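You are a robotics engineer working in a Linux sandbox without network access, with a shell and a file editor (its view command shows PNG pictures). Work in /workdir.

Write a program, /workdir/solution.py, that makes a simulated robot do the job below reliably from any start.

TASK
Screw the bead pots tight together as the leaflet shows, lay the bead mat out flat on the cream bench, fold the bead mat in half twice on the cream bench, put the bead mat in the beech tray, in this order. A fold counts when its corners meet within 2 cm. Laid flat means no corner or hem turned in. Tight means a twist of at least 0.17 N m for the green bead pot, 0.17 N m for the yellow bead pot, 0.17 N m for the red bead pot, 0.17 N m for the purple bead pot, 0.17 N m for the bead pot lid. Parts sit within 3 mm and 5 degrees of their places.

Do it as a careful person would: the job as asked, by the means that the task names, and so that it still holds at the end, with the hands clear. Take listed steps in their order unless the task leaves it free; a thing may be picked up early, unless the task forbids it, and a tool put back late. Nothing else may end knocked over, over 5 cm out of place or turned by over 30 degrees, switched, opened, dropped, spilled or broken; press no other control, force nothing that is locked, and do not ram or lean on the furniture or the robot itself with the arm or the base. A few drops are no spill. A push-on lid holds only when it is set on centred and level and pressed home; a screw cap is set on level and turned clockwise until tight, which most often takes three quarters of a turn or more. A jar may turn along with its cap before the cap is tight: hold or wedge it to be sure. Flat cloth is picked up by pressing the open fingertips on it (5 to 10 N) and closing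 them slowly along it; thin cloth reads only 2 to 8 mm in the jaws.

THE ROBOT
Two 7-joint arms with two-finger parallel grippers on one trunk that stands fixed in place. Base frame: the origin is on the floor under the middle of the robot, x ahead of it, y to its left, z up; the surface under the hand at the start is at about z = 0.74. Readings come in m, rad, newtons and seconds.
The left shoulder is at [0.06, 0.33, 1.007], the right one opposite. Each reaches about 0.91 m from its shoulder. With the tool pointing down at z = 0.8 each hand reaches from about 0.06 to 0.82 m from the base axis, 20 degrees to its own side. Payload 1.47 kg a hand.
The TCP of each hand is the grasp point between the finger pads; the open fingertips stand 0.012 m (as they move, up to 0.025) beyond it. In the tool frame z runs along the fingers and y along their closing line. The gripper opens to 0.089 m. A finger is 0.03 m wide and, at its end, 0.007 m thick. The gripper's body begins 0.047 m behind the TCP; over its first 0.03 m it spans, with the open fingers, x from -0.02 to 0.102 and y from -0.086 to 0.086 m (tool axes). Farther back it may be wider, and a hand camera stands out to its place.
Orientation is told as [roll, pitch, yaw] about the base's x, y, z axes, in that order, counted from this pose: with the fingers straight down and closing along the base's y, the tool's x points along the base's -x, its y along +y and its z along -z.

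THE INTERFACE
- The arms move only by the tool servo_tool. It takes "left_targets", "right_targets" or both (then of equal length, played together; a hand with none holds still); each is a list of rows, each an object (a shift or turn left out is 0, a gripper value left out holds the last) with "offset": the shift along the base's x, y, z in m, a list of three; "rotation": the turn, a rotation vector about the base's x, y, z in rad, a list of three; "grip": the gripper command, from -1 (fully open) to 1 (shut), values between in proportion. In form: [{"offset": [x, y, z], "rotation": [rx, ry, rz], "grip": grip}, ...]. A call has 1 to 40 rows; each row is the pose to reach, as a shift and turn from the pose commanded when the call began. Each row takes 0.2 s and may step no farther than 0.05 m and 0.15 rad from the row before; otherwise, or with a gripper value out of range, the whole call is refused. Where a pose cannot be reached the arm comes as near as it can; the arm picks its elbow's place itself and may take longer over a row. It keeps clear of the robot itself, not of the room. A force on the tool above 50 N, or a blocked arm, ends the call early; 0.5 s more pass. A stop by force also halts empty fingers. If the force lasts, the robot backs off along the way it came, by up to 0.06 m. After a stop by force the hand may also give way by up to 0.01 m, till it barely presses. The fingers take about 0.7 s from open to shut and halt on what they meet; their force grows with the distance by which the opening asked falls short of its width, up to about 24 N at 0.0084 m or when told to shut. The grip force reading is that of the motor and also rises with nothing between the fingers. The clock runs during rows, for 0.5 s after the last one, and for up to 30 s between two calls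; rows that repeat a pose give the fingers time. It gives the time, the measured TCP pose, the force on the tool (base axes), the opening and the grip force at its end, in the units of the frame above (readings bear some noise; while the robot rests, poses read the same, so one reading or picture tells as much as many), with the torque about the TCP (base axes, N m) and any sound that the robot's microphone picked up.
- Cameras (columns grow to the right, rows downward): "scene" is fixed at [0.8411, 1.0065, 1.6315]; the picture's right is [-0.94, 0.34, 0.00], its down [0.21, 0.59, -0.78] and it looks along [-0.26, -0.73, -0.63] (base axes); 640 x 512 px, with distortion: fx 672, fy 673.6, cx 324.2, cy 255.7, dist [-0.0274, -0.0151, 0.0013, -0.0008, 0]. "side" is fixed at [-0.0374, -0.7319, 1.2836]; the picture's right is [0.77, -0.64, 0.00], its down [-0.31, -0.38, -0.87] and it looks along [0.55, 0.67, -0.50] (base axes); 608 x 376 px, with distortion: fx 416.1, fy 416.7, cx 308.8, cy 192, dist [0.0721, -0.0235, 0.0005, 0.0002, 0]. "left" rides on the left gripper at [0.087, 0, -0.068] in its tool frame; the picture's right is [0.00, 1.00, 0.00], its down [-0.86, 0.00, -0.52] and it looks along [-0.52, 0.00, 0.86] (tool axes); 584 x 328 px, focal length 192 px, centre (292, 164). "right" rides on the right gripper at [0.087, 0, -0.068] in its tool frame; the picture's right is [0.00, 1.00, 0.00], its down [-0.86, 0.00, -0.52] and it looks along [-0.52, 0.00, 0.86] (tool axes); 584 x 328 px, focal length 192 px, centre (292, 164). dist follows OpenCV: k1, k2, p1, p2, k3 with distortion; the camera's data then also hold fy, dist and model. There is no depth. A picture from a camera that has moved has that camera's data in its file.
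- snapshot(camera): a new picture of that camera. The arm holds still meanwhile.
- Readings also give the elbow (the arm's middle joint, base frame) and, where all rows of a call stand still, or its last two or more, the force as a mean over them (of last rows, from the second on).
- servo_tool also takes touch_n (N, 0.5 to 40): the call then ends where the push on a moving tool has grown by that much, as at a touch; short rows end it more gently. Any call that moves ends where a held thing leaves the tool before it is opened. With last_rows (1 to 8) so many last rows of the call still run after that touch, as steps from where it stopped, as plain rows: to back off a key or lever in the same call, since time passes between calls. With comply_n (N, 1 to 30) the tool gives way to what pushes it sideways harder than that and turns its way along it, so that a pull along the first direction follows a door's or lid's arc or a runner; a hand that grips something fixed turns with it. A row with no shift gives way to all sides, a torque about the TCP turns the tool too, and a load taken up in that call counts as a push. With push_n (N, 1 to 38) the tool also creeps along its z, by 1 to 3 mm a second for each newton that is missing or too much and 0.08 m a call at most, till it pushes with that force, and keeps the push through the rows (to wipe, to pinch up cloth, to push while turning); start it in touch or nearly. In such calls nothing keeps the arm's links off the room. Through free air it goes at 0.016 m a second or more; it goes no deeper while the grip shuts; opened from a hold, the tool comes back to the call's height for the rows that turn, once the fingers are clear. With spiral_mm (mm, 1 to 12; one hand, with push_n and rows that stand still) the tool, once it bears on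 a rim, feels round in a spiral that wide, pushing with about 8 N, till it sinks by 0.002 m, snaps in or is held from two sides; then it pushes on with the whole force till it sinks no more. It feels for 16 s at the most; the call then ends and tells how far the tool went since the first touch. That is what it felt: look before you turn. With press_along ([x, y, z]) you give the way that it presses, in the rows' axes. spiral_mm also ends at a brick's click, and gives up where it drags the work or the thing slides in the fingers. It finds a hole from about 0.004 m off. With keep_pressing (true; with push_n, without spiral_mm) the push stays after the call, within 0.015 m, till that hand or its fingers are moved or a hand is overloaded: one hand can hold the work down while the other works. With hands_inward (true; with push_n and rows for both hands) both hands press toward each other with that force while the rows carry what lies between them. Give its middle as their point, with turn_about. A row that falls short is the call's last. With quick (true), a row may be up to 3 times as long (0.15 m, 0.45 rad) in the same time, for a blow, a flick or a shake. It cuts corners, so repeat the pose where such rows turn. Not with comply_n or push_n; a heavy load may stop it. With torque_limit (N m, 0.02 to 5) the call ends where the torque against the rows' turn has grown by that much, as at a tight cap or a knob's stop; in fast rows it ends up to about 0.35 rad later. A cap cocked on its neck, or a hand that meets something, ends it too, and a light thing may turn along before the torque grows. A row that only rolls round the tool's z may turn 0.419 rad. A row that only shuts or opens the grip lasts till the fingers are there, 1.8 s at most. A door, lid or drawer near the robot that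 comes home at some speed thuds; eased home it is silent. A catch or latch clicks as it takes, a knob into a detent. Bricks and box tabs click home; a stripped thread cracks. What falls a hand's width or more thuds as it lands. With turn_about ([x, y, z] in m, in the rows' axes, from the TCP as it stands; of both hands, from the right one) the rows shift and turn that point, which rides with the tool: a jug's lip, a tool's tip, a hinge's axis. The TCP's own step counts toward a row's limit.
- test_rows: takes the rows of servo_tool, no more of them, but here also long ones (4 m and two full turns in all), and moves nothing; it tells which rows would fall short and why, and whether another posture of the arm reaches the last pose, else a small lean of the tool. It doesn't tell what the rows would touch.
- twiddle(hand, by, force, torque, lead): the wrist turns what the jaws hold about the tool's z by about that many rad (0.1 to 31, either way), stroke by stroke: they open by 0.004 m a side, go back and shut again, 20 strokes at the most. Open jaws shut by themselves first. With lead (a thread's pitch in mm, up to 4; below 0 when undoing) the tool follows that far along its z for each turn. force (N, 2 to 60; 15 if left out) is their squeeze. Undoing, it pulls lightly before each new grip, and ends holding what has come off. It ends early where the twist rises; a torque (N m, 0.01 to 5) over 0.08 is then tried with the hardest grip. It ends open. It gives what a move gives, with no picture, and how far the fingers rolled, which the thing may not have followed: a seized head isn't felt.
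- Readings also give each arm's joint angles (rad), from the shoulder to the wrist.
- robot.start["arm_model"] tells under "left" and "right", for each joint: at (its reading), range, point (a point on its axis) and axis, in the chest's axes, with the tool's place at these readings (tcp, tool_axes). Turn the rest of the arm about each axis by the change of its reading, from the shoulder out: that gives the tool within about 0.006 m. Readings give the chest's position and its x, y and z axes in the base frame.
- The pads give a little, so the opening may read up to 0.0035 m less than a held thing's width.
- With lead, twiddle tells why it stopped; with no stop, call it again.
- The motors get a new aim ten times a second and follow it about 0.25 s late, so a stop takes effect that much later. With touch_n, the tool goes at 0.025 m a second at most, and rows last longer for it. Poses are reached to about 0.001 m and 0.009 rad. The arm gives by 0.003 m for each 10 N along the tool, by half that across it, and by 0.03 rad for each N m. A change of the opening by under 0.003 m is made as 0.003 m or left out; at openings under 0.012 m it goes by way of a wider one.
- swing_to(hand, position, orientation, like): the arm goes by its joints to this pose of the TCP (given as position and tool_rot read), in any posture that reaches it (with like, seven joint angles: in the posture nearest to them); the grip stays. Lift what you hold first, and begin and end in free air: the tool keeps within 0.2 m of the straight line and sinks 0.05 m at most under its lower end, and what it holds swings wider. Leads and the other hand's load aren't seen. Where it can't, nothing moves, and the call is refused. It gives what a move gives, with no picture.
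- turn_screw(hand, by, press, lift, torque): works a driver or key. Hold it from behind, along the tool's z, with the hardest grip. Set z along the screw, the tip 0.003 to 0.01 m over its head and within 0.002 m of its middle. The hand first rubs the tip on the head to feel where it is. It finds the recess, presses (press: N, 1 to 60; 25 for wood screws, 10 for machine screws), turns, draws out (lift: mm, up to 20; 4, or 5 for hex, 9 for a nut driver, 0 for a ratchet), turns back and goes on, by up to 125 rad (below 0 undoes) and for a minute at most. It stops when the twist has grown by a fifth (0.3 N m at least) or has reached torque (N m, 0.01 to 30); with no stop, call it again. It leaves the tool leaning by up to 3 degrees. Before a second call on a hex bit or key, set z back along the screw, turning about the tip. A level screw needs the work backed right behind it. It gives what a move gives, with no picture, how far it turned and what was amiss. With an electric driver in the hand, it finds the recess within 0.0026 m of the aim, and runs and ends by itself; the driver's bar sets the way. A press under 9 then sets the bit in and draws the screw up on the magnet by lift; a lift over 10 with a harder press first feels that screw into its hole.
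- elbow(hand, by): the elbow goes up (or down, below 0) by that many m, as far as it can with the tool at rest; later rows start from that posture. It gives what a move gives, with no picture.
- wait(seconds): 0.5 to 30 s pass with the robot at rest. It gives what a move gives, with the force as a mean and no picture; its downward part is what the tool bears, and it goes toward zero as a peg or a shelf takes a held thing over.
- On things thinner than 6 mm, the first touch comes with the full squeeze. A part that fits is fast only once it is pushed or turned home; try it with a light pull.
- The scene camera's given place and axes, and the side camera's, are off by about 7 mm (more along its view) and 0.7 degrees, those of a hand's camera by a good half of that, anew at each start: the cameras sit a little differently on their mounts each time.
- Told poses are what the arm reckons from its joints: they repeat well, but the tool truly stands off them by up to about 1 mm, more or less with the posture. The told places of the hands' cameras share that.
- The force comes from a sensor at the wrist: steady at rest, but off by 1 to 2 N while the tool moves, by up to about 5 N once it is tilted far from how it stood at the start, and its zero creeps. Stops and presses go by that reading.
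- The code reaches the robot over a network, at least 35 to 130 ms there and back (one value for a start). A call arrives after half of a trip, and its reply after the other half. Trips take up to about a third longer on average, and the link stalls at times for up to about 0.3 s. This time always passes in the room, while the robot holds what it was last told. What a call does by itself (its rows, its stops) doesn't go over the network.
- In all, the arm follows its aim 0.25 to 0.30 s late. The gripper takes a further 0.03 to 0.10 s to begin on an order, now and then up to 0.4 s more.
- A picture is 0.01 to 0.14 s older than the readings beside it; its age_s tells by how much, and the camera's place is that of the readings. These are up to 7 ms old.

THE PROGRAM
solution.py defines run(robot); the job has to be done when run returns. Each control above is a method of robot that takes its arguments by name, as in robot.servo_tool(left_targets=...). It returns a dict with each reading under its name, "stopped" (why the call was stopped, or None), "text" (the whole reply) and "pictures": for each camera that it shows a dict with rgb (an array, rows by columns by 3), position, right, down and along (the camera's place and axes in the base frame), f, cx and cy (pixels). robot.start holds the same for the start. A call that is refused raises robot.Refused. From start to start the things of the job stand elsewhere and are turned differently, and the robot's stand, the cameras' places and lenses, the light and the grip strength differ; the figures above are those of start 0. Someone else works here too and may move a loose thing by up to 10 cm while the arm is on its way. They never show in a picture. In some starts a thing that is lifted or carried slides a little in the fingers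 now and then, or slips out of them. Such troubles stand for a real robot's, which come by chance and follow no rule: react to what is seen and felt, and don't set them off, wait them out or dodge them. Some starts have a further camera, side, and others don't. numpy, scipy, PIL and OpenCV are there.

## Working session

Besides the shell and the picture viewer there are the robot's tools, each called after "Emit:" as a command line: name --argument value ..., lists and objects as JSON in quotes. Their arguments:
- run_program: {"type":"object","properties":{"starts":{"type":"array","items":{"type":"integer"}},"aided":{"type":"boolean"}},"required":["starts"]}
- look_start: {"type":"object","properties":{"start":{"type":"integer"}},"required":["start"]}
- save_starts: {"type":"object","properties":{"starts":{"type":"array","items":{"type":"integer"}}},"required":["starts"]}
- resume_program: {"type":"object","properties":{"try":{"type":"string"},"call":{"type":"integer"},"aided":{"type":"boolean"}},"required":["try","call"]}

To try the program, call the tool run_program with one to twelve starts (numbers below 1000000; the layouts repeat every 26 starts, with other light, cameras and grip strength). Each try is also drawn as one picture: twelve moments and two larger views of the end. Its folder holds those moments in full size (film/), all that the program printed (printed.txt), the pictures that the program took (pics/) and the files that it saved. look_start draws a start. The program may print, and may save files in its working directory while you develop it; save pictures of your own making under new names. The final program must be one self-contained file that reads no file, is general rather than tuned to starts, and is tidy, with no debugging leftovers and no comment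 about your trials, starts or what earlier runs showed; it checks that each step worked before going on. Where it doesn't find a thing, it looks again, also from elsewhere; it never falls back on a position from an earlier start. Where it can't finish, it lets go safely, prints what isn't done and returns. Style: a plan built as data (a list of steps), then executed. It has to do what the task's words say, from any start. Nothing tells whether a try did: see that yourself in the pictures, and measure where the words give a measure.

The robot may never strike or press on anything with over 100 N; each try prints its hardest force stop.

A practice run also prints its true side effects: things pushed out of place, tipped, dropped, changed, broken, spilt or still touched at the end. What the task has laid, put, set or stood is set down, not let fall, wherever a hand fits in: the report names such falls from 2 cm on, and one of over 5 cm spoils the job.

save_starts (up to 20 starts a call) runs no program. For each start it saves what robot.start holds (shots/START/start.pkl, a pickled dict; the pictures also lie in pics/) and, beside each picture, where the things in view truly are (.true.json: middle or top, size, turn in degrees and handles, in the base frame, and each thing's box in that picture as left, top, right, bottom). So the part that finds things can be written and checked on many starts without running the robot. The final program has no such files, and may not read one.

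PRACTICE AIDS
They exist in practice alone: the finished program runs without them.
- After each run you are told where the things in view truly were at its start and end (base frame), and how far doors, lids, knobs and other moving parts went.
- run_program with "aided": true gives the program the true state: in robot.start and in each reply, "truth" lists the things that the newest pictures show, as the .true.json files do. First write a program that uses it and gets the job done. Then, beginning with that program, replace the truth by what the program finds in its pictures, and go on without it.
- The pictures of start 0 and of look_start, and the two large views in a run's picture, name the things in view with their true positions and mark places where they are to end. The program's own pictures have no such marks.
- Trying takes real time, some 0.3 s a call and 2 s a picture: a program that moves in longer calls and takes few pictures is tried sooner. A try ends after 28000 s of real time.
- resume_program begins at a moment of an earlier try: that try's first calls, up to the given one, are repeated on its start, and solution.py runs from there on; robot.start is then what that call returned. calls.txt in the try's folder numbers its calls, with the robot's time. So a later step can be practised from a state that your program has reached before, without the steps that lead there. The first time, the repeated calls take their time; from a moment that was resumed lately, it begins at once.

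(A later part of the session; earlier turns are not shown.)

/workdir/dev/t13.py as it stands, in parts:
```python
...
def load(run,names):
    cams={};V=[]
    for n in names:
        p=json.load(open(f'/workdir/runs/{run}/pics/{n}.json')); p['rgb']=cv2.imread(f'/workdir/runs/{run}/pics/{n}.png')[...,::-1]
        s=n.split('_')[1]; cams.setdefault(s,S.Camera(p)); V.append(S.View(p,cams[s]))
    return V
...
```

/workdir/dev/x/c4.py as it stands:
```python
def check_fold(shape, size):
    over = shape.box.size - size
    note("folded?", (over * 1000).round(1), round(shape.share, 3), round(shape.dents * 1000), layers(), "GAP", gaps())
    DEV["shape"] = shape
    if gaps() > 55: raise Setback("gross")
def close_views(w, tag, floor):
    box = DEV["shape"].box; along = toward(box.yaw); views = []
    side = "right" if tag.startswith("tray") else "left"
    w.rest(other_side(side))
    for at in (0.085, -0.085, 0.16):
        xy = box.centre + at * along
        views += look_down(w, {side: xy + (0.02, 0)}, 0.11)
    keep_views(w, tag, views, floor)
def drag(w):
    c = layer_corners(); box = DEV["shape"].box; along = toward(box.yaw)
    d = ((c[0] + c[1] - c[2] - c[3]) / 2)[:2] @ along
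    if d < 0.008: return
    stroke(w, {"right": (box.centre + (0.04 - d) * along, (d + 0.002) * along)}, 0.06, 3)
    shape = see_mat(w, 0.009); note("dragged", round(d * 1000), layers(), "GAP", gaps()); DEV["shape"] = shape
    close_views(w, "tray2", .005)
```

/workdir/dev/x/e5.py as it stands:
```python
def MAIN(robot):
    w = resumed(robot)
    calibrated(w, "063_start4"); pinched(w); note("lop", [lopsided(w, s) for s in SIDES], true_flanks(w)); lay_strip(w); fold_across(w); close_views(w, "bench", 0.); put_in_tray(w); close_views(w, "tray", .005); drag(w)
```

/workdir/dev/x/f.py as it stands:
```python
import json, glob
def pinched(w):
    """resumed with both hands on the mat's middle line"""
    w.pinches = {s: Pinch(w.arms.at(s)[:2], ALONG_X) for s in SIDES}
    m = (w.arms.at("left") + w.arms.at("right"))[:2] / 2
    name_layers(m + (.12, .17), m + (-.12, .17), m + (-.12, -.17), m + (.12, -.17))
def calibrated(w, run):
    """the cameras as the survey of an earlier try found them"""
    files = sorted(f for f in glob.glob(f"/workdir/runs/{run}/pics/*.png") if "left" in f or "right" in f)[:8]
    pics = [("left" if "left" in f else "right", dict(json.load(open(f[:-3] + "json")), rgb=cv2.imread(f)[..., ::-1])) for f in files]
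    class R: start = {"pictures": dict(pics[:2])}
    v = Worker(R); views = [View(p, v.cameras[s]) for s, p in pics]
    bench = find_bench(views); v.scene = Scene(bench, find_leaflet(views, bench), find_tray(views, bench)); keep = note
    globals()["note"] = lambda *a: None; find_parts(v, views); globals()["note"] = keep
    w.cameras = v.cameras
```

```bash
cd /workdir/dev; for s in 3 12 15 18 21 10 13 0 2 7 9 19; do echo "== $s"; grep -E "STEP (lay|fold|put|tighten)|ACT|SETBACK|setback|folded\?|POTS|lopsided|dragged" ../runs/067_start$s/log.txt | sed -E 's/ +/ /g' | awk '{ if ($0 ~ /ACT/) {printf "%s ", $NF} else {print substr($0,1,200)} }'; echo; done
```

```text
== 3
[205 257s] STEP tighten the tower and stand it aside
[275 334s] STEP lay the bead mat out flat
diagonal hem hem brush hem brush hem brush scrape diagonal hem hem hem brush hem smooth smooth brush smooth smooth smooth diagonal hem diagonal 
== 12
[228 280s] STEP tighten the tower and stand it aside
[295 361s] STEP lay the bead mat out flat
diagonal diagonal hem hem hem smooth smooth [477 724s] STEP fold the bead mat once
[494 754s] lopsided [19. 0.] [14, -7]
[494 754s] SETBACK the bead mat was not taken by its middle
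[498 758s] STEP lay the bead mat out flat
hem smooth brush scrape hem smooth [604 938s] STEP fold the bead mat once
[621 961s] lopsided [-13. 0.] [-2, -3]
[621 961s] SETBACK the bead mat was not taken by its middle
[625 966s] STEP lay the bead mat out flat
hem [648 999s] setback the bead mat slipped from the fingers
diagonal hem brush hem smooth hem [798 1270s] STEP fold the bead mat once
[815 1298s] lopsided [ 4. -1.] [3, -1]

== 15
[240 331s] STEP tighten the tower and stand it aside
[308 416s] STEP lay the bead mat out flat
diagonal hem hem hem hem brush diagonal hem hem brush hem smooth [620 1004s] STEP fold the bead mat once
[637 1035s] lopsided [5. 7.] [3, -8]
[660 1074s] folded? [-14. 2.2] 0.476 14 L[-5,0,0]R[-10,-2,19] GAP 22
[660 1074s] STEP fold the bead mat again
[714 1157s] folded? [0.5 7.8] 0.244 15 Q[[-6,0,0],[1,1,12],[7,-9,25]] GAP 30
[724 1172s] STEP put the bead mat in the tray
[756 1217s] SETBACK the edge of the bead mat could not be taken
[759 1220s] STEP lay the bead mat out flat
diagonal 
== 18
[216 282s] STEP tighten the tower and stand it aside
[287 371s] STEP lay the bead mat out flat
diagonal [313 450s] setback the bead mat could not be pinched
diagonal hem diagonal diagonal [454 759s] setback the bead mat slipped from the fingers
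diagonal hem smooth [547 951s] STEP fold the bead mat once
[565 974s] lopsided [0. 0.] [1, 16]
[574 994s] folded? [15.7 4.3] 0.52 18 L[-2,-6,5]R[7,19,26] GAP 33
[574 994s] STEP fold the bead mat again
[597 1039s] folded? [ 7.4 15.9] 0.275 8 Q[[-1,-6,5],[46,-139,2],[-8,-8,27]] GAP 146
[597 1039s] SETBACK gross
[597 1039s] STEP lay the bead mat out flat
diagonal [612 1075s] setback the bead mat stays bunched up
diagonal [632 1116s] setback a hand cannot get at the bead mat
diagonal [652 1160s] setback a hand cannot get at the bead mat
diagonal [672 1210s] setback a hand cannot get at the bead mat
diagonal [692 1254s] setback a hand cannot get at the bead mat
diagonal [712 1299s] setback a hand cannot get at the bead mat

== 21
[30 47s] POTS FAILED the blue bead pot is nowhere to be seen
[30 47s] STEP lay the bead mat out flat
diagonal hem brush hem hem brush smooth hem smooth [210 384s] STEP fold the bead mat once
[230 428s] lopsided [2. 0.] [-2, 4]
[239 449s] folded? [5.6 8.6] 0.479 32 L[-2,3,2]R[-2,-5,16] GAP 17
[239 449s] STEP fold the bead mat again
[260 484s] folded? [36.1 27.7] 0.277 27 Q[[-1,3,3],[16,5,6],[-3,-137,2]] GAP 143
[260 484s] SETBACK gross
[260 484s] STEP lay the bead mat out flat
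diagonal diagonal hem hem diagonal hem diagonal [465 918s] setback a hand cannot get at the bead mat
diagonal hem smooth hem hem [585 1141s] setback the bead mat could not be pinched
hem diagonal diagonal 
== 10
[191 263s] POTS FAILED the blue bead pot is nowhere to be seen
[191 263s] STEP lay the bead mat out flat
diagonal diagonal hem hem hem hem diagonal hem hem brush hem brush scrape hem smooth [591 1008s] STEP fold the bead mat once
[608 1038s] lopsided [4. 1.] [-1, -1]
[618 1056s] folded? [-1.2 1. ] 0.511 4 L[-2,-1,1]R[-6,6,11] GAP 14
[618 1056s] STEP fold the bead mat again
[643 1100s] folded? [2.4 6.1] 0.259 5 Q[[-1,-3,0],[4,8,-1],[10,11,8]] GAP 20
[653 1114s] STEP put the bead mat in the tray
[664 1134s] SETBACK a hand cannot get at the edge of the bead mat
[665 1134s] STEP lay the bead mat out flat
diagonal 
== 13
[258 335s] STEP tighten the tower and stand it aside
[319 407s] STEP lay the bead mat out flat
diagonal hem brush hem brush hem brush scrape hem brush diagonal hem hem hem smooth [671 1056s] STEP fold the bead mat once
[688 1084s] lopsided [-5. 3.] [7, -12]
[697 1101s] folded? [15.2 10.2] 0.549 7 L[-2,-9,11]R[-8,-9,12] GAP 17
[697 1101s] STEP fold the bead mat again
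[720 1142s] folded? [2.3 6.2] 0.261 5 Q[[-2,-5,10],[1,15,5],[15,5,23]] GAP 28
[730 1154s] STEP put the bead mat in the tray
[753 1195s] folded? [9.2 5.1] 0.267 6 Q[[1,-2,10],[6,9,9],[17,-4,25]] GAP 30

== 0
[254 339s] STEP tighten the tower and stand it aside
[317 416s] STEP lay the bead mat out flat
diagonal hem smooth smooth [409 597s] STEP fold the bead mat once
[426 623s] lopsided [-2. 8.] [-1, 8]
[436 640s] folded? [-5.2 5.2] 0.506 6 L[-4,7,6]R[-9,9,22] GAP 25
[436 640s] STEP fold the bead mat again
[461 681s] folded? [2.6 7.2] 0.258 6 Q[[-3,7,4],[-6,2,4],[0,2,22]] GAP 22
[471 695s] STEP put the bead mat in the tray
[494 736s] folded? [2.4 4.5] 0.257 6 Q[[-1,4,4],[-4,-3,4],[-4,-6,18]] GAP 19
[503 744s] STEP lay the bead mat out flat
fetch diagonal hem hem brush hem hem brush scrape smooth [725 1150s] STEP fold the bead mat once
[742 1174s] lopsided [-3. 3.] [-2, 1]
[752 1192s] folded? [-5.8 5.2] 0.511 7 L[-3,1,2]R[-4,5,3] GAP 7
[752 1192s] STEP fold the bead mat again
[777 1235s] folded? [39. 60.1] 0.335 56 Q[[-3,1,1],[-2,-16,15],[-59,-113,0]] GAP 127
[777 1235s] SETBACK gross
[777 1235s] STEP lay the bead mat out flat
diagonal 
== 2
[273 398s] POTS FAILED no hand can get at the bead pot lid
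[273 398s] STEP lay the bead mat out flat
diagonal [304 480s] setback a hand could not follow its way with the bead mat
diagonal [319 517s] setback a hand cannot get at the bead mat
diagonal hem brush scrape [422 710s] STEP fold the bead mat once
[439 744s] lopsided [2. 0.] [3, -4]
[449 762s] folded? [-1.1 6.1] 0.52 7 L[-3,-8,6]R[-5,-7,7] GAP 11
[449 762s] STEP fold the bead mat again
[474 804s] folded? [47.2 51.9] 0.319 58 Q[[-1,-8,6],[1,2,13],[-50,-132,0]] GAP 144
[474 804s] SETBACK gross
[474 804s] STEP lay the bead mat out flat
diagonal diagonal hem hem brush scrape hem smooth [691 1240s] STEP fold the bead mat once
[708 1268s] lopsided [16. -1.] [-2, 1]
[708 1268s] SETBACK the bead mat was not taken by its middle
[712 1272s] STEP lay the bead mat out flat
hem 
== 7
[225 289s] STEP tighten the tower and stand it aside
[295 370s] STEP lay the bead mat out flat
diagonal hem brush scrape hem [422 617s] STEP fold the bead mat once
[439 654s] lopsided [4. 2.] [7, -5]
[449 676s] folded? [15.3 10.1] 0.535 7 L[0,-8,12]R[-12,2,3] GAP 14
[449 676s] STEP fold the bead mat again
[471 714s] folded? [7.4 5.9] 0.267 4 Q[[-4,-5,3],[-2,25,4],[11,18,4]] GAP 30
[482 726s] STEP put the bead mat in the tray
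[499 753s] SETBACK the edge of the bead mat could not be taken
[502 756s] STEP lay the bead mat out flat
diagonal hem hem hem hem brush scrape diagonal [703 1142s] setback the bead mat slipped from the fingers
hem hem brush hem 
== 9
[213 280s] STEP tighten the tower and stand it aside
[281 365s] STEP lay the bead mat out flat
diagonal hem diagonal hem hem [458 712s] STEP fold the bead mat once
[475 744s] lopsided [ 8. -2.] [8, 3]
[484 765s] folded? [7.8 7.5] 0.53 16 L[9,5,5]R[-3,4,8] GAP 11
[484 765s] STEP fold the bead mat again
[506 806s] folded? [6.1 6.5] 0.264 10 Q[[9,5,3],[15,25,0],[17,22,2]] GAP 29
[517 822s] STEP put the bead mat in the tray
[540 863s] folded? [6.3 4.1] 0.26 5 Q[[6,2,2],[7,6,4],[8,3,5]] GAP 10
[549 872s] STEP lay the bead mat out flat
fetch diagonal hem brush hem brush scrape hem smooth smooth [746 1274s] STEP fold the bead mat once

== 19
[212 279s] STEP tighten the tower and stand it aside
[268 357s] STEP lay the bead mat out flat
diagonal hem smooth smooth smooth hem smooth smooth smooth hem smooth [465 728s] STEP fold the bead mat once
[482 755s] lopsided [0. 5.] [-4, -1]
[492 772s] folded? [2.8 4.4] 0.517 6 L[-2,5,2]R[-9,5,15] GAP 18
[492 772s] STEP fold the bead mat again
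[518 815s] folded? [3.2 6.4] 0.261 4 Q[[-2,3,1],[0,13,0],[6,0,24]] GAP 28
[529 829s] STEP put the bead mat in the tray
[553 870s] folded? [4.8 3. ] 0.258 4 Q[[0,2,2],[0,4,4],[3,-7,23]] GAP 24
[562 880s] STEP lay the bead mat out flat
fetch diagonal hem hem smooth hem smooth smooth smooth [748 1230s] STEP fold the bead mat once
[765 1258s] lopsided [3. 4.] [-3, -4]
[775 1276s] folded? [2.2 4.9] 0.516 6 L[0,1,2]R[-13,-1,17] GAP 21
[775 1276s] STEP fold the bead mat again
```

```bash
cd /workdir/dev; cat mo.py; ls ../runs/067_start19 ../runs/067_start19/pics | head -120 | tr '\n' ' '; sed -n '/STEP fold the bead mat once/,/STEP lay/p' ../runs/067_start19/log.txt | cut -c1-260 | head -40
```

```text
import cv2, numpy as np, sys
# mo.py RUN scale start:n,n,n ...
run, scale = sys.argv[1], float(sys.argv[2]); out=[]
for a in sys.argv[3:]:
    s, ns = a.split(':')
    out.append(np.hstack([cv2.putText(cv2.resize(cv2.imread(f'/workdir/runs/{run}_start{s}/m{int(n):03d}.png'),(int(400*scale),int(300*scale)),interpolation=cv2.INTER_AREA),f'{s}:{n}',(2,12),0,.4,(0,0,0),1) for n in ns.split(',')]))
w=max(o.shape[1] for o in out)
cv2.imwrite('/workdir/view/s.png', np.vstack([np.pad(o,((0,0),(0,w-o.shape[1]),(0,0))) for o in out]))
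../runs/067_start19: calls.txt film film.png log.txt m272.png m284.png m307.png m331.png m342.png m353.png m364.png m397.png m408.png m419.png m430.png m454.png m465.png m473.png m492.png m497.png m506.png m518.png m537.png m543.png m553.png m565.png m583.png m596.png m616.png m620.png m647.png m679.png m690.png m715.png m726.png m737.png m748.png m756.png m775.png m780.png m789.png o272.npz o284.npz o307.npz o331.npz o342.npz o353.npz o364.npz o397.npz o408.npz o419.npz o430.npz o454.npz o465.npz o473.npz o492.npz o497.npz o518.npz o537.npz o553.npz o565.npz o583.npz o596.npz o616.npz o647.npz o679.npz o690.npz o715.npz o726.npz o737.npz o748.npz o756.npz o775.npz o780.npz pics printed.txt solution.py v529_bench.pkl v562_tray.pkl  ../runs/067_start19/pics: 000_left.json 000_left.png 000_right.json 000_right.png 000_scene.json 000_scene.png 000_side.json 000_side.png 002_left.json 002_left.png 003_right.json 003_right.png 007_left.json 007_left.png 008_right.json 008_right.png 010_left.json 010_left.png 011_right.json 011_right.png 018_right.json 018_right.png 021_right.json 021_right.png 026_right.json 026_right.png 027_right.json 027_right.png 034_left.json 034_left.png 035_right.json 035_right.png 038_left.json 038_left.png 039_right.json 039_right.png 050_left.json 050_left.png [465 728s] STEP fold the bead mat once
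[465 728s] travel right [([0.531, -0.405, 0.99], -0.2)]
[466 730s]    travel end [ 0.207  -0.379   1.2611] [-0.44   0.377  0.351  1.477 -0.093  1.709 -3.061]
[468 731s] tray [ 0.457 -0.409] -0.244 [0.456, -0.407, 0.752] -104.0
[468 731s] travel left [([0.501, 0.118, 0.99], 0.0)]
[469 733s]    travel end [0.21   0.283  1.2599] [ 0.25   0.38   0.157  1.461  0.098  1.677 -2.744]
[469 733s] travel right [([0.501, -0.142, 0.99], 0.0)]
[470 735s]    travel end [ 0.2121 -0.318   1.2631] [-0.103  0.379  0.545  1.518 -0.028  1.653 -2.688]
[473 736s] mat area 0.992 True open 0.98 top 11 d01,23,03,12,02,13 [350, 350, 245, 252, 435, 424] [[311,173,1],[297,-177,2],[549,-191,9],[556,159,1]]
[473 736s] travel left [([0.432, 0.143, 0.838], 1.5)]
[474 739s]    travel end [0.1172 0.3031 1.298 ] [ 0.321  0.035  0.145  2.414 -0.016  0.698 -1.122]
[474 739s] travel right [([0.422, -0.164, 0.838], -1.6)]
[475 742s]    travel end [ 0.099  -0.307   1.3009] [-0.12  -0.03   0.55   2.484  0.031  0.681 -1.131]
[479 755s] pinched {'left': (0.0026, 0.0338), 'right': (0.0026, 0.0341)}
[482 755s] lopsided [0. 5.] [-4, -1]
[484 759s] hung L[-2,7,-8]R[-21,5,-6][[234,54,-28],[262,-297,-31]]
[486 763s] drawn L[-2,5,2]R[-10,8,13][[421,30,4],[391,-315,6]]
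[487 765s] travel left [([0.513, -0.003, 0.99], 0.0)]
[488 768s]    travel end [0.268  0.2658 1.2102] [ 0.15   0.672  0.663  1.138 -0.162  1.702 -2.391]
[488 768s] travel right [([0.529, -0.274, 0.99], 0.0)]
[489 772s]    travel end [ 0.2111 -0.351   1.2622] [-0.302  0.377  0.497  1.508 -0.099  1.696 -2.93 ]
[492 772s] mat area 0.517 True open 0.51 top 40 d01,23,03,12,02,13 [340, 339, 6, 18, 343, 335] [[419,34,7],[380,-303,21],[389,-308,6],[421,29,5]]
[492 772s] folded? [2.8 4.4] 0.517 6 L[-2,5,2]R[-9,5,15] GAP 18
[492 772s] STEP fold the bead mat again
[492 772s] travel right [([0.534, -0.279, 0.99], 0.0)]
[493 774s]    travel end [ 0.215  -0.352   1.2599] [-0.304  0.391  0.494  1.485 -0.105  1.702 -2.941]
[493 774s] travel left [([0.518, -0.007, 0.99], 0.0)]
[494 775s]    travel end [0.271  0.2601 1.2048] [ 0.176  0.695  0.656  1.098 -0.18   1.712 -2.388]
[497 776s] mat area 0.516 True open 0.51 top 40 d01,23,03,12,02,13 [340, 339, 6, 18, 343, 335] [[419,34,7],[380,-303,21],[389,-308,6],[421,29,5]]
[497 776s] travel right [([0.501, -0.305, 0.9], 0.0)]
[498 777s]    travel end [ 0.198 -0.358  1.269] [-0.374  0.328  0.471  1.829 -0.105  1.421 -3.002]
[500 778s] end [ 0.3828 -0.3034] [ 0.5048 -0.3294] depth 0.018 held 0.0255 open 0.51 top 40 d01,23,03,12,02,13 [340, 339, 6, 18, 343, 335] [[419,34,7],[380,-303,21],[389,-308,6],[421,29,5]]
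[500 778s] travel left [([0.3, 0.515, 0.97], 0.9)]
[501 782s]    travel end [-0.0308  0.2532  1.28  ] [-0.689 -0.586  0.03   2.56   0.016  1.169 -2.913]
[501 782s] travel right [([0.428, -0.333, 0.867], -3.3)]
[503 789s]    travel end [ 0.137  -0.3739  1.2909] [-0.55   0.126  0.049  2.403  0.925  1.29  -0.981]
[506 792s] closeup open 0.5 top 37 d01,23,03,12,02,13 [337, 326, 6, 24, 331, 332] [[419,34,7],[383,-300,27],[393,-296,6],[421,29,5]]
[508 794s] scooped right 0.0032 [-0.8  0.4  2.8] open 0.5 top 53 d01,23,03,12,02,13 [340, 311, 6, 32, 316, 336] [[419,34,7],[385,-303,40],[395,-281,19],[421,29,5]] [0.456, -0.406, 0.752]
[510 801s] turned 0.7 open 0.25 top 33 d01,23,03,12,02,13 [29, 34, 4, 33, 37, 29] [[419,30,7],[422,18,33],[425,-6,11],[421,27,5]]
[512 805s] travel right [([0.529, -0.188, 0.99], 0.0)]
```

```bash
cd /workdir/dev; cat devlog.py
```

```text
import time, traceback, pickle, sys
np.set_printoptions(precision=4, suppress=True, linewidth=200)
DEV = {"truth": {}, "t": 0.0, "n": 0, "robot": None, "f": None, "pic": 0}
def note(*a):
    if DEV["f"] is None: DEV["f"] = open("log.txt", "w")
    print(f"[{DEV['n']} {DEV['t']:.0f}s]", *[round(x, 4) if isinstance(x, float) else x for x in a], file=DEV["f"], flush=True)
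def off(part, xy):
    t = DEV["truth"].get(part.name)
    return None if t is None or xy is None else ("err", ((np.array(xy) - t["centre"][:2]) * 1000).round(1).tolist())
def state():
    if "truth" not in DEV["robot"].start: return ""
    DEV["robot"].snapshot(camera="left"); DEV["robot"].snapshot(camera="right")
    T = [DEV["truth"].get(p.name) for p in TOWER]; b = T[0]
    on = [t for t in T if t and dist(t["centre"][:2], b["centre"][:2]) < .03]
    return (f"B{[round(v * 1000) for v in np.subtract(b['centre'], (0, 0, .74))]}/{b['tilt']:.0f} ".replace(", ", ",") +
            " ".join(f"{(u['centre'][2] - l['centre'][2]) * 1000:.0f}:{(l['yaw'] - u['yaw']) % 360:.0f}" for l, u in zip(on, on[1:])) +
            f" top{((np.array(on[-1]['centre']) - b['centre'])[:2] * 1000).round().astype(int).tolist()}/{on[-1]['tilt']:.0f}")
class Proxy:
    def __init__(self, robot): self.r = robot; self.start = robot.start; self.Refused = robot.Refused; self.keep(robot.start)
    def keep(self, r):
        for t in r.get("truth", []):
            if "centre" in t: DEV["truth"][t["name"]] = t
        DEV["t"] = r.get("time_s", DEV["t"])
    def __getattr__(self, name):
        def f(**k):
            if DEV["t"] > DEV.get("cap", 1150): raise RuntimeError("dev time cap")
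            r = getattr(self.r, name)(**k); DEV["n"] += 1; self.keep(r)
            if r.get("stopped") and "force on the tool changed" not in r["stopped"] and "torque" not in r["stopped"] or "out of reach" in r["text"]:
                note("  !", name, r.get("stopped"), [l for l in r["text"].splitlines() if "out of reach" in l])
            for l in r["text"].splitlines():
                if "sound" in l.lower() or "heard" in l.lower(): note("  ~", l)
            return r
        return f
_run = run
def run(robot):
    DEV["robot"] = Proxy(robot)
    try: MAIN(DEV["robot"])
    except Exception:
        note(traceback.format_exc()[-400:]); print(traceback.format_exc().splitlines()[-1])
    DEV["cap"] = 1e9
    note("END", state(), mat_state(), "GAP", gaps(), "cpu", time.process_time())
MAIN = _run
def mat_truth():
    t = DEV["truth"].get("bead mat")
    return None if t is None else np.array(t["own_corners"]) - (0, 0, .74)
def mat_state(fresh=False):
    if "truth" not in DEV["robot"].start: return ""
    if fresh: DEV["robot"].snapshot(camera="scene")
    t = DEV["truth"].get("bead mat"); c = mat_truth()
    d = lambda i, j: round(dist(c[i], c[j]) * 1000)
    return f"open {t['lies_open']} top {round((t['top_z'] - .74) * 1000)} d01,23,03,12,02,13 {[d(0,1), d(2,3), d(0,3), d(1,2), d(0,2), d(1,3)]} " + str((c * 1000).round().astype(int).tolist()).replace(" ", "")
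def show(worker, views, shape, tag=None):
    c = shape.centre if shape.found else np.array([.45, 0]); g = Grid.around(c, (.18, .24), .0012)
    im = np.dstack([fused(views[:1], g, lambda v: v.rgb[..., k])[0] for k in range(3)]); seen = views[0].sample(views[0].clear, above(g.points, 0.)) > .9
    im[~seen] = np.dstack([fused(views, g, lambda v: v.rgb[..., k])[0] for k in range(3)])[~seen]
    im = np.ascontiguousarray((255 * (im / 255).clip(0, 1) ** .75).astype(np.uint8)); px = lambda p: tuple(((np.array(p)[:2] - g.low) / g.cell)[::-1].round().astype(int).tolist())
    for p in shape.rim[::4]: cv2.circle(im, px(p), 0, (255, 255, 255), -1)
    for t in shape.tips(): cv2.circle(im, px(t.xy), 5, (0, 0, 0), 1)
    if mat_truth() is not None:
        for q, col in zip(mat_truth(), [(255, 0, 0), (0, 255, 0), (255, 255, 0), (255, 0, 255)]): cv2.circle(im, px(q), 2, col, -1)
    cv2.imwrite(f"m{DEV['n']:03d}.png", im[::-1, ::-1, ::-1])
    g = Grid.around(c, (.2, .3), .002); P = above(g.points, .002)
    np.savez_compressed(f"o{DEV['n']:03d}.npz", low=g.low, truth=mat_truth() if mat_truth() is not None else np.zeros((4, 3)), origins=[v.origin for v in views],
        maps=[np.where(v.sample(v.clear, P) > .99, np.clip(v.sample(mat_share(v), P), 0, 2) * 100, 255).astype(np.uint8) for v in views])
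    note("mat", "area", round(shape.share, 3), shape.whole, mat_state())
def bare_worker(robot):
    """a worker for resumed experiments: the scene from the truth"""
    class R: pass
    start = dict(robot.start); start["pictures"] = {s: robot.snapshot(camera=s)["pictures"][s] for s in SIDES}; robot.start = start
    w = Worker(robot); r = robot.snapshot(camera="scene"); T = {t["name"] + "/top" * ("top" in t): t for t in r["truth"]}
    T.update(DEV["truth"]); T.setdefault("beech tray", {"centre": [.418, -.386], "yaw": -90})
    b = Box(np.array(T["cream bench/top"]["top"][:2]), BENCH_SIZE); t = T["beech tray"]
    w.scene = Scene(b, Box(np.array([b.low[0] + .388 + LEAFLET_DEPTH / 2, b.centre[1]]), np.array([LEAFLET_DEPTH, LEAFLET_WIDTH])),
                    Box(np.array(t["centre"][:2]), TRAY_SIZE, math.radians(t["yaw"] + 90)))
    if BLUE.name in T and LID.name in T and dist(T[BLUE.name]["centre"][:2], T[LID.name]["centre"][:2]) < .02:
        w.scene.stack = list(TOWER); w.scene.places[BLUE] = np.array(T[BLUE.name]["centre"][:2])
    w.scene.mat_at = np.array(T['bead mat']['centre'][:2])
    return w
def show_notch(view, notch):
    g2 = Grid.around(notch, (.09, .12), .0006); L = view.sample(view.light, above(g2.points, .003))
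    im = np.clip(128 + (ndimage.gaussian_filter(L, 1) - ndimage.gaussian_filter(L, 8)) * 1200, 0, 255).astype(np.uint8)
    cv2.imwrite(f"m{DEV['n']:03d}.png", np.dstack([im] * 3)[::-1, ::-1])
def gaps():
    c = mat_truth()
    if c is None: return None
    D = [[dist(a, b) for b in c] for a in c]
    return round(1000 * (max(D[0][3], D[1][2]) if D[0][1] > .25 and D[2][3] > .25 else np.max(D)))
def closeup(w, side):
    v = w.arms.robot.snapshot(camera=side)["pictures"][side]["rgb"]
    cv2.imwrite(f"m{DEV['n']:03d}.png", cv2.resize(np.ascontiguousarray(v[60:300, 152:432]), None, fx=1.5, fy=1.5, interpolation=cv2.INTER_CUBIC)[..., ::-1]); note("closeup", mat_state())
def name_layers(*places):
    c = mat_truth()
    if c is not None: DEV["order"] = [int(np.argmin(np.linalg.norm(c[:, :2] - p, axis=1))) for p in places]
def layer_corners():
    c = mat_truth()
    return None if c is None or "order" not in DEV else c[DEV["order"]]
def layers(fresh=False):
    """offsets of the layers' corners in mm (x, y, z): after one fold top minus bottom at each end, after two against the lowest"""
    if fresh and "truth" in DEV["robot"].start: DEV["robot"].snapshot(camera="scene")
    c = layer_corners()
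    if c is None: return ""
    mm = lambda v: str((v * 1000).round().astype(int).tolist()).replace(" ", "")
    return "L" + mm(c[1] - c[0]) + "R" + mm(c[2] - c[3]) + (mm(c[[0, 3]]) if fresh else "") if dist(c[0], c[3]) > .25 else "Q" + mm(c[1:] - c[0])
def keep_views(w, tag, views, floor):
    c = layer_corners()
    pickle.dump(dict(views=[(v.rgb.astype(np.uint8), v.origin, v.frame, v.camera.focal, v.camera.centre, v.camera.lens, v.camera.mount.copy(), v.camera.bench_chroma) for v in views],
                     corners=c, floor=floor, tray=(w.scene.tray.centre, w.scene.tray.yaw)), open(f"v{DEV['n']:03d}_{tag}.pkl", "wb"))
def true_flanks(w):
    if "truth" not in DEV["robot"].start: return ""
    DEV["robot"].snapshot(camera="scene"); c = layer_corners()[:, :2]; across = unit(c[1] + c[2] - c[0] - c[3])
    return [round(1000 * float((2 * w.arms.at(s)[:2] - c[i] - c[j]) @ across)) for s, i, j in (("left", 0, 1), ("right", 3, 2))]
```

```bash
cd /workdir/dev; rm -f ../view/s.png; python3 - <<'E'
import pickle, cv2, numpy as np, glob
rows=[]
for pat in ["067_start19/v*bench*","067_start19/v*tray*","067_start13/v*tray*","067_start15/v*bench*"]:
    d=pickle.load(open(glob.glob('/workdir/runs/'+pat)[0],'rb'))
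    print(pat, (d['corners']*1000).round().tolist())
    rows.append(np.hstack([v[0][20:260,130:450] for v in d['views']]))
cv2.imwrite('/workdir/view/s.png', np.vstack(rows)[...,::-1])
E
```

```text
067_start19/v*bench* [[420.0, 27.0, 2.0], [418.0, 30.0, 3.0], [420.0, 40.0, 2.0], [426.0, 27.0, 26.0]]
067_start19/v*tray* [[424.0, -305.0, 7.0], [424.0, -303.0, 9.0], [424.0, -301.0, 11.0], [427.0, -312.0, 30.0]]
067_start13/v*tray* [[529.0, -415.0, 6.0], [530.0, -417.0, 16.0], [535.0, -406.0, 15.0], [546.0, -419.0, 31.0]]
067_start15/v*bench* [[618.0, -107.0, 1.0], [612.0, -107.0, 1.0], [619.0, -106.0, 13.0], [625.0, -116.0, 26.0]]
```

View /workdir/view/s.png

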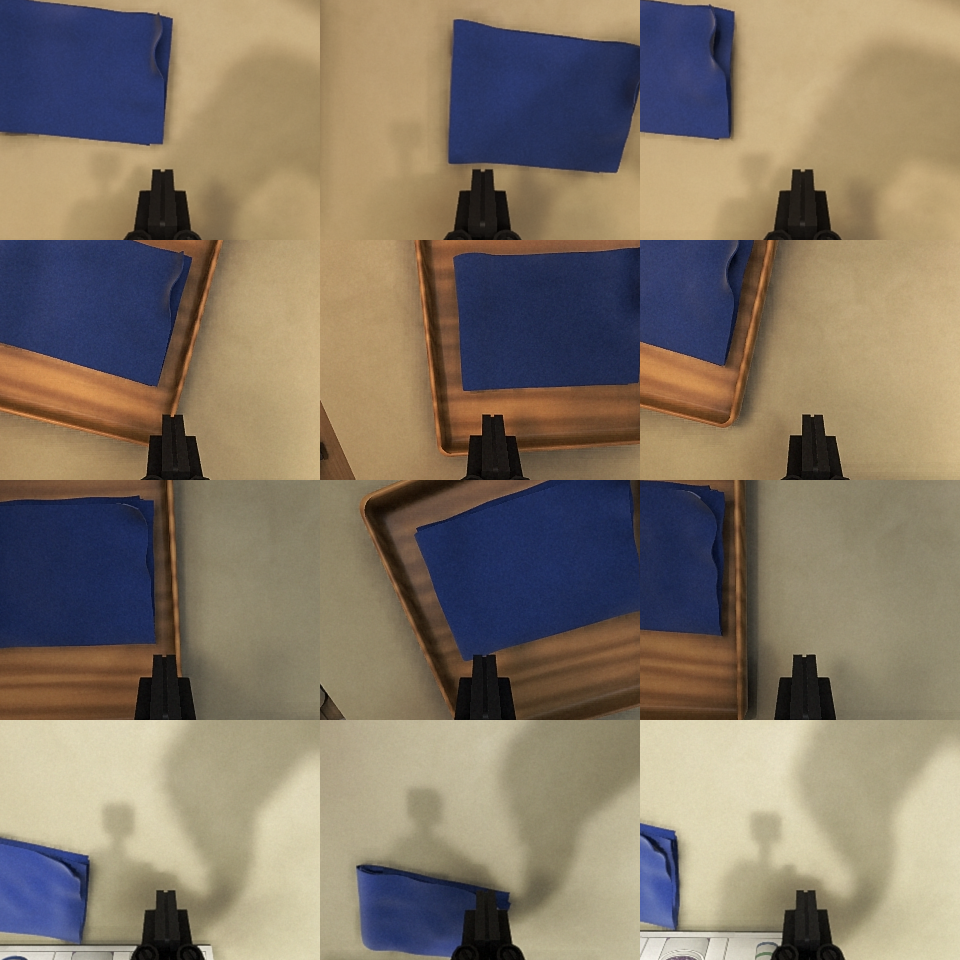

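```bash
cd /workdir/dev; for s in 15 18 21 10 13 0 2 7 9 19; do echo "== $s"; grep -E "^\[[0-9 ]+s\] (drawn|end |closeup|scooped|turned|SETBACK|  !)" ../runs/067_start$s/log.txt | sed -n '/drawn/,$p' | sed -E 's/open [0-9.]+ top [0-9]+ d01,23,03,12,02,13 \[[0-9, ]+\]//' | sed -E 's/ +/ /g' | cut -c1-170; done
```

```text
== 15
[641 1045s] drawn L[-5,0,0]R[-13,-3,17][[610,-105,4],[540,-437,7]]
[642 1047s] ! servo_tool None ['left hand out of reach, approached as far as the arm can: row 6 (row 6: the arm is stretched; short by 0.005 m and 0.0 rad)']
[680 1101s] end [ 0.5302 -0.4386] [ 0.6522 -0.4706] depth 0.0189 held 0.0236 [[528,-439,28],[614,-104,4],[619,-104,4],[538,-437,9]]
[686 1115s] closeup [[528,-432,36],[614,-104,4],[619,-104,4],[539,-432,13]]
[688 1117s] scooped right 0.0029 [ 1.3 -0.4 -0.8] [[528,-432,32],[614,-104,4],[619,-104,4],[537,-437,24]] [0.596, -0.549, 0.752]
[690 1124s] turned 0.35 [[620,-112,22],[613,-108,4],[618,-108,4],[615,-135,32]]
[754 1214s] closeup [[621,-98,13],[614,-98,1],[619,-99,1],[627,-107,25]]
[756 1217s] scooped right 0.0 [ 1.2 -0.3 -0.9] [[622,-92,13],[616,-93,1],[621,-93,1],[628,-102,25]] [0.596, -0.549, 0.752]
[756 1217s] SETBACK the edge of the bead mat could not be taken
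== 18
[569 984s] drawn L[-2,-6,5]R[5,24,19][[462,464,1],[417,118,8]]
[581 1003s] end [0.4175 0.1264] [0.5155 0.1024] depth 0.0179 held 0.0243 [[460,458,6],[418,148,32],[411,129,6],[462,464,1]]
[584 1014s] ! servo_tool None ['left hand out of reach, approached as far as the arm can: row 22 (row 22: the arm would meet the other arm; short by 0.01 m and 0.0 rad)']
[587 1018s] closeup [[460,458,6],[420,151,35],[417,136,6],[462,464,1]]
[589 1020s] scooped left 0.0019 [0.1 0.4 2.6] [[460,458,6],[425,161,44],[417,134,13],[462,464,1]] [0.479, 0.019, 0.752]
[591 1027s] turned 0.8 [[461,454,6],[508,321,3],[453,426,31],[462,460,2]]
[595 1038s] ! elbow None ['left hand out of reach, approached as far as the arm can: row 1']
[597 1039s] SETBACK gross
[631 1115s] ! servo_tool None ['right hand out of reach, approached as far as the arm can: row 3 (row 3: the arm is stretched; short by 0.021 m and 0.105 rad)']
[632 1116s] ! servo_tool None ['right hand out of reach, approached as far as the arm can: row 1 (row 1: the arm is stretched; short by 0.014 m and 0.052 rad)']
[651 1159s] ! servo_tool None ['right hand out of reach, approached as far as the arm can: row 8 (row 8: the arm is stretched; short by 0.011 m and 0.035 rad)']
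[652 1160s] ! servo_tool None ['right hand out of reach, approached as far as the arm can: row 1 (row 1: the arm is stretched; short by 0.013 m and 0.052 rad)']
[671 1208s] ! servo_tool None ['right hand out of reach, approached as far as the arm can: row 9 (row 9: the arm is stretched; short by 0.02 m and 0.087 rad)']
[672 1210s] ! servo_tool None ['right hand out of reach, approached as far as the arm can: row 1 (row 1: the arm is stretched; short by 0.013 m and 0.035 rad)']
[691 1253s] ! servo_tool None ['right hand out of reach, approached as far as the arm can: row 11 (row 11: the arm is stretched; short by 0.021 m and 0.105 rad)']
[692 1254s] ! servo_tool None ['right hand out of reach, approached as far as the arm can: row 1 (row 1: the arm is stretched; short by 0.021 m and 0.07 rad)']
[711 1298s] ! servo_tool None ['right hand out of reach, approached as far as the arm can: row 10 (row 10: the arm is stretched; short by 0.019 m and 0.087 rad)']
[712 1299s] ! servo_tool None ['right hand out of reach, approached as far as the arm can: row 1 (row 1: the arm is stretched; short by 0.019 m and 0.07 rad)']
== 21
[234 438s] drawn L[-6,1,1]R[-3,-2,12][[397,-156,7],[413,-499,6]]
[245 454s] end [ 0.411 -0.4983] [ 0.531 -0.4943] depth 0.0197 held 0.0211 [[402,-152,9],[410,-501,24],[412,-496,8],[404,-155,7]]
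[249 463s] closeup [[402,-151,9],[413,-494,27],[413,-485,8],[404,-155,7]]
[251 465s] scooped right 0.0137 [0.1 0.5 0.1] [[402,-151,9],[413,-493,33],[414,-487,18],[404,-155,7]] [0.519, -0.577, 0.752]
[253 472s] turned 0.8 [[399,-153,9],[416,-157,11],[399,-293,9],[401,-156,6]]
[258 484s] ! elbow None ['right hand out of reach, approached as far as the arm can: row 1']
[260 484s] SETBACK gross
[463 916s] ! servo_tool None ['left hand out of reach, approached as far as the arm can: row 9 (row 9: joint 1 at its end (1 is at the shoulder); short by 0.008 m and 0.0
[464 917s] ! elbow None ['left hand out of reach, approached as far as the arm can: row 1']
[465 918s] ! servo_tool None ['left hand out of reach, approached as far as the arm can: row 1 (row 1: joint 1 at its end (1 is at the shoulder); short by 0.019 m and 0.0
[537 1067s] ! elbow None ['left hand out of reach, approached as far as the arm can: row 1']
[585 1141s] ! servo_tool stopped in row 2 (right hand): the held thing left the tool; the commanded pose is now the measured one []
[623 1211s] ! servo_tool None ['left hand out of reach, approached as far as the arm can: row 21 (row 21: the arm is stretched; short by 0.008 m and 0.157 rad)']
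[624 1212s] ! servo_tool None ['left hand out of reach, approached as far as the arm can: row 1 (row 1: the arm is stretched; short by 0.004 m and 0.07 rad)']
== 10
[612 1046s] drawn L[-2,-1,1]R[-7,4,12][[478,-16,6],[505,-364,20]]
[626 1064s] end [ 0.492 -0.3516] [ 0.62 -0.3536] depth 0.0113 held 0.022 [[502,-360,27],[478,-17,6],[476,-18,7],[496,-354,38]]
[631 1077s] closeup [[501,-355,29],[478,-17,6],[476,-18,7],[494,-347,39]]
[633 1079s] scooped right 0.0028 [-1.5 1. 2.1] [[501,-356,34],[478,-17,6],[476,-18,7],[494,-349,39]] [0.614, -0.44, 0.752]
[635 1086s] turned 0.8 [[488,-31,33],[478,-26,5],[476,-28,5],[485,-23,18]]
[664 1134s] ! servo_tool stopped in row 5 (right hand): the force on the tool passed its limit at 66 N (the readings are from after the stop); the commanded pose is now t
[664 1134s] SETBACK a hand cannot get at the edge of the bead mat
== 13
[692 1093s] drawn L[-3,-8,11]R[-9,-9,12][[533,-72,1],[524,-413,11]]
[693 1095s] ! servo_tool None ['left hand out of reach, approached as far as the arm can: row 6 (row 6: the arm is stretched; short by 0.007 m and 0.0 rad)']
[694 1096s] ! servo_tool None ['left hand out of reach, approached as far as the arm can: row 2 (row 2: the arm is stretched; short by 0.025 m and 0.0 rad)']
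[704 1110s] end [ 0.522 -0.4213] [ 0.648 -0.4273] depth 0.019 held 0.0185 [[532,-73,1],[528,-414,11],[520,-423,23],[530,-82,12]]
[708 1119s] closeup [[532,-73,1],[532,-408,10],[524,-420,23],[530,-82,12]]
[710 1121s] scooped right 0.0027 [0. 1.6 3.5] [[532,-73,1],[534,-418,26],[521,-418,37],[530,-82,12]] [0.617, -0.511, 0.752]
[712 1128s] turned 0.8 [[531,-80,1],[551,-97,36],[538,-68,14],[531,-87,13]]
[744 1178s] closeup [[530,-72,1],[546,-67,24],[532,-57,6],[529,-77,10]]
[746 1180s] scooped right 0.0037 [0.1 1.2 0.9] [[530,-65,1],[546,-65,25],[533,-53,8],[530,-73,13]] [0.617, -0.511, 0.752]
== 0
[430 631s] drawn L[-4,7,6]R[-9,11,20][[439,92,1],[463,-255,10]]
[444 646s] end [ 0.454 -0.2403] [ 0.574 -0.2443] depth 0.0141 held 0.0231 [[435,99,7],[452,-242,31],[461,-251,9],[439,92,1]]
[449 659s] closeup [[435,99,7],[454,-240,30],[460,-234,6],[439,92,1]]
[451 661s] scooped right 0.0028 [0.1 1.5 2.6] [[435,99,7],[451,-235,38],[459,-230,13],[439,92,1]] [0.487, -0.334, 0.752]
[453 668s] turned 0.45 [[435,95,9],[435,88,13],[441,54,26],[438,89,1]]
[484 717s] closeup [[435,96,5],[432,91,5],[438,91,23],[438,89,1]]
[486 719s] scooped right 0.006 [ 0. 0.2 -0.4] [[435,97,5],[432,93,5],[438,92,23],[438,90,1]] [0.487, -0.334, 0.752]
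[746 1182s] drawn L[-3,1,2]R[-5,7,1][[438,94,1],[457,-254,18]]
[760 1198s] end [ 0.458 -0.2483] [ 0.572 -0.2443] depth 0.0191 held 0.0277 [[456,-251,18],[438,94,1],[435,95,3],[452,-246,21]]
[765 1212s] closeup [[458,-241,11],[438,94,1],[435,95,3],[455,-244,23]]
[767 1214s] scooped right 0.002 [0.4 1.1 2.5] [[456,-235,31],[438,94,1],[435,95,3],[453,-233,30]] [0.487, -0.334, 0.752]
[769 1221s] turned 0.5 [[383,-15,1],[438,94,1],[435,95,2],[436,68,22]]
[777 1235s] SETBACK gross
[789 1264s] ! servo_tool None ['left hand out of reach, approached as far as the arm can: row 30 (row 30: the arm is stretched; short by 0.006 m and 0.122 rad)']
[790 1265s] ! servo_tool None ['left hand out of reach, approached as far as the arm can: row 1 (row 1: the arm is stretched; short by 0.004 m and 0.07 rad)']
== 2
[443 752s] drawn L[-3,-8,6]R[-6,-7,8][[489,69,1],[508,-277,19]]
[457 768s] end [ 0.506 -0.2794] [ 0.626 -0.2754] depth 0.0214 held 0.0256 [[503,-283,25],[486,60,7],[489,68,1],[508,-276,18]]
[462 781s] closeup [[507,-272,36],[486,60,7],[489,68,1],[510,-267,23]]
[464 783s] scooped right 0.0132 [-0.3 -0.3 0.6] [[508,-276,39],[486,60,7],[489,68,1],[506,-266,25]] [0.607, -0.356, 0.752]
[466 790s] turned 0.45 [[489,45,35],[488,60,8],[489,68,1],[439,-64,1]]
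[474 804s] SETBACK gross
[518 929s] ! servo_tool None ['left hand out of reach, approached as far as the arm can: row 20 (row 20: the arm is stretched; short by 0.003 m and 0.07 rad)']
[519 930s] ! servo_tool None ['left hand out of reach, approached as far as the arm can: row 1 (row 1: the arm is stretched; short by 0.004 m and 0.105 rad)']
[708 1268s] SETBACK the bead mat was not taken by its middle
== 7
[443 663s] drawn L[-1,-9,12]R[-13,2,3][[358,-91,1],[351,-439,18]]
[455 681s] end [ 0.341 -0.4324] [ 0.461 -0.4424] depth 0.0158 held 0.0232 [[357,-92,1],[351,-437,18],[339,-435,21],[357,-100,13]]
[459 690s] closeup [[357,-92,1],[353,-429,21],[339,-429,28],[357,-100,13]]
[461 692s] scooped right 0.0025 [ 0.3 -0.1 -0.4] [[357,-92,1],[367,-431,36],[340,-432,36],[357,-100,13]] [0.437, -0.529, 0.752]
[463 699s] turned 0.8 [[359,-94,1],[384,-106,29],[372,-90,33],[358,-101,10]]
[484 731s] ! elbow None ['right hand out of reach, approached as far as the arm can: row 1']
[497 751s] closeup [[359,-86,1],[370,-67,5],[358,-60,5],[355,-91,4]]
[499 753s] scooped right 0.0 [ 0.7 0. -0.6] [[359,-82,1],[370,-64,5],[358,-57,5],[355,-87,4]] [0.437, -0.529, 0.752]
[499 753s] SETBACK the edge of the bead mat could not be taken
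[689 1111s] ! servo_tool None ['left hand out of reach, approached as far as the arm can: row 23 (row 23: the arm is stretched; short by 0.003 m and 0.07 rad)']
[690 1112s] ! servo_tool None ['left hand out of reach, approached as far as the arm can: row 1 (row 1: the arm is stretched; short by 0.002 m and 0.07 rad)']
[695 1122s] ! servo_tool stopped in row 6 (left hand): the held thing left the tool; the commanded pose is now the measured one []
[707 1149s] ! elbow None ['left hand out of reach, approached as far as the arm can: row 1']
== 9
[479 754s] drawn L[8,5,3]R[-9,5,19][[369,-130,1],[357,-481,12]]
[490 771s] end [ 0.349 -0.4694] [ 0.457 -0.4834] depth 0.0172 held 0.0218 [[384,-125,6],[351,-474,30],[354,-478,22],[375,-130,1]]
[494 780s] closeup [[384,-125,6],[352,-465,44],[356,-472,29],[375,-130,1]]
[496 783s] scooped right 0.0029 [ 0.5 -2.4 2.7] [[384,-125,6],[354,-472,41],[361,-477,42],[375,-130,1]] [0.433, -0.57, 0.752]
[498 790s] turned 0.8 [[381,-133,3],[387,-135,33],[395,-133,38],[373,-138,1]]
[531 844s] closeup [[381,-126,5],[387,-106,1],[389,-109,3],[372,-130,1]]
[533 846s] scooped right 0.0026 [ 0.3 -3.7 0.8] [[381,-123,4],[386,-104,1],[388,-108,4],[373,-128,1]] [0.433, -0.57, 0.752]
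[606 1016s] ! elbow None ['left hand out of reach, approached as far as the arm can: row 1']
== 19
[486 763s] drawn L[-2,5,2]R[-10,8,13][[421,30,4],[391,-315,6]]
[500 778s] end [ 0.3828 -0.3034] [ 0.5048 -0.3294] depth 0.018 held 0.0255 [[419,34,7],[380,-303,21],[389,-308,6],[421,29,5]]
[506 792s] closeup [[419,34,7],[383,-300,27],[393,-296,6],[421,29,5]]
[508 794s] scooped right 0.0032 [-0.8 0.4 2.8] [[419,34,7],[385,-303,40],[395,-281,19],[421,29,5]] [0.456, -0.406, 0.752]
[510 801s] turned 0.7 [[419,30,7],[422,18,33],[425,-6,11],[421,27,5]]
[520 820s] ! elbow None ['right hand out of reach, approached as far as the arm can: row 1']
[543 851s] closeup [[418,35,3],[420,45,2],[426,31,26],[420,32,1]]
[545 853s] scooped right 0.0035 [-0.1 0.7 0.4] [[419,39,3],[420,48,2],[427,35,26],[420,35,2]] [0.456, -0.406, 0.752]
[579 925s] ! elbow None ['right hand out of reach, approached as far as the arm can: row 1']
[769 1266s] drawn L[-3,1,2]R[-14,4,12][[420,36,2],[396,-311,8]]
[783 1281s] end [ 0.3828 -0.3034] [ 0.5068 -0.3234] depth 0.0175 held 0.0228 [[425,38,4],[381,-304,23],[394,-303,6],[425,37,2]]
[789 1296s] closeup [[425,38,4],[382,-299,25],[396,-287,8],[425,37,2]]
[791 1298s] scooped right 0.0029 [0.1 0.5 0.2] [[425,38,4],[384,-299,36],[394,-303,27],[425,37,2]] [0.456, -0.406, 0.752]
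```

```bash
cd /workdir/dev; ls -lt --time-style=+%d_%H:%M x | awk '{print $5,$6,$7}' | tr '\n' ';'; echo; cat x/bed.py; cat x/lib.py | cut -c1-220; cat ex.sh; ls ../runs | sed 's/_start.*//' | uniq -c | awk '{printf "%s:%s ", $2, $1}'
```

```text
  ;549 25_23:49 full2.py;260 25_23:42 e5.py;550 25_23:42 b4.py;1002 25_23:42 c4.py;990 25_23:42 f.py;302 25_21:39 full.py;418 25_20:03 b3.py;1342 25_19:05 b2.py;2052 25_19:05 bed.py;259 25_18:46 e4.py;143 25_17:22 b0.py;339 25_16:43 b1.py;1081 25_16:17 a4.py;857 25_16:11 a3.py;1123 25_16:11 lib.py;575 25_16:02 a2.py;729 25_15:43 a1.py;907 25_14:56 e3.py;1278 25_14:47 e2.py;608 25_14:42 e1.py;
def clear_pots(w):
    """test bed only: sets the pots along the bench's ends, by the truth"""
    a, s = w.arms, w.scene
    w.landmarks.clear(); w.sightings.clear()
    for part in TOWER: s.places[part] = np.array(DEV["truth"][part.name]["centre"][:2])
    for part in sorted(TOWER, key=lambda p: s.places[p][0]) + [None] + list(TOWER):
        if part is None: w.rest("left"); w.rest("right"); DEV["robot"].snapshot(camera="scene"); continue
        if abs(DEV["truth"][part.name]["centre"][1] - s.bench.centre[1]) > .49: continue
        for attempt in range(2):
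            DEV["robot"].snapshot(camera="scene") if attempt else None
            xy = s.places[part] = np.array(DEV["truth"][part.name]["centre"][:2])
            found = grasps(w, part, SIDES, (0.0, 0.35, 0.6, -0.35, 0.8, 1.0))
            if not found: break
            _, side, pose = found[0]
            if dist(xy, a.at(other_side(side))[:2]) < .35: w.rest(other_side(side))
            w.travel(side, pose.raised(.05), settle=0); a.go(side, pose, step=.02)
            if abs(a.grip(side, 0.0) - .05) > .005:
                a.grip(side, .075); a.go(side, pose.raised(.06)); continue
            w.moved(part)
            pts = s.grid.points
            score = OUTWARD[side] * pts[..., 1] + .35 * pts[..., 0] - 5 * (s.room(pts) < .033) - 5 * ~upright_reach(side, pts)
            to = s.grid.best(score)[0]
            pose = replace(pose, width=None)
            goal = Pose(above(to, hang_of(s, part)), min(yaws_like(side, to, math.pi / 2, math.pi), key=lambda y: abs(y - pose.yaw)))
            a.go(side, pose.raised(.09), goal.raised(.09), goal.raised(.003), step=.045); a.grip(side, .056); a.go(side, goal.raised(.08))
            w.moved(part, to); break
def bed(robot):
    w = Worker(robot); survey(w); clear_pots(w); note("STEP lay"); return w
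def resumed(robot):
    w = bare_worker(robot)
    for part in TOWER:
        if part.name in DEV["truth"] and len(w.scene.stack) == 1: w.scene.places[part] = np.array(DEV["truth"][part.name]["centre"][:2])
    return w
def side_shot(robot, name, at, size=(150, 200)):
    try: p = robot.snapshot(camera="side")["pictures"]
    except robot.Refused: p = robot.snapshot(camera="scene")["pictures"]
    p = list(p.values())[0]
    d = np.array(at) - p["position"]; u = p["cx"] + p["f"] * (d @ p["right"]) / (d @ p["along"]); v = p["cy"] + p["f"] * (d @ p["down"]) / (d @ p["along"])
    im = cv2.getRectSubPix(np.ascontiguousarray(p["rgb"]), size, (float(u), float(v)))
    cv2.imwrite(f"m{DEV['n']:03d}.png", cv2.resize(im, None, fx=2, fy=2, interpolation=cv2.INTER_CUBIC)[..., ::-1]); note(name, mat_state())
def quick(a, sides, offs, rots=None):
    rots = rots or [(0, 0, 0)] * len(offs)
    return a.call("servo_tool", quick=True, **{s + "_targets": [{"offset": list(map(float, o)), "rotation": list(map(float, r))} for o, r in zip(offs, rots)] for s in sides})
def closeup(w, side):
    v = w.arms.robot.snapshot(camera=side)["pictures"][side]["rgb"]
    cv2.imwrite(f"m{DEV['n']:03d}.png", cv2.resize(np.ascontiguousarray(v[60:300, 152:432]), None, fx=1.5, fy=1.5, interpolation=cv2.INTER_CUBIC)[..., ::-1]); note("closeup", mat_state())
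#!/bin/bash
# ex.sh 'python statement': a resumed experiment
cd /workdir/dev; printf 'def MAIN(robot):\n    w = resumed(robot)\n    %s\n' "$1" > x/e5.py; python3 build.py x/lib.py x/bed.py x/f.py x/c4.py x/e5.py
003:1 004:1 005:1 006:1 007:1 008:1 009:1 010:1 011:1 012:1 013:1 014:1 015:1 016:1 017:1 018:1 019:1 020:1 021:1 022:6 023:4 024:3 025:4 026:8 027:1 028:1 029:1 030:1 031:1 032:4 033:1 034:1 035:1 036:1 037:1 038:1 039:8 040:2 041:10 042:4 043:1 044:8 045:1 046:1 047:1 048:1 049:1 050:1 051:12 052:1 053:1 054:1 055:1 056:1 057:1 058:1 059:1 060:1 061:1 062:12 063:12 064:1 065:1 066:1 067:12 
```

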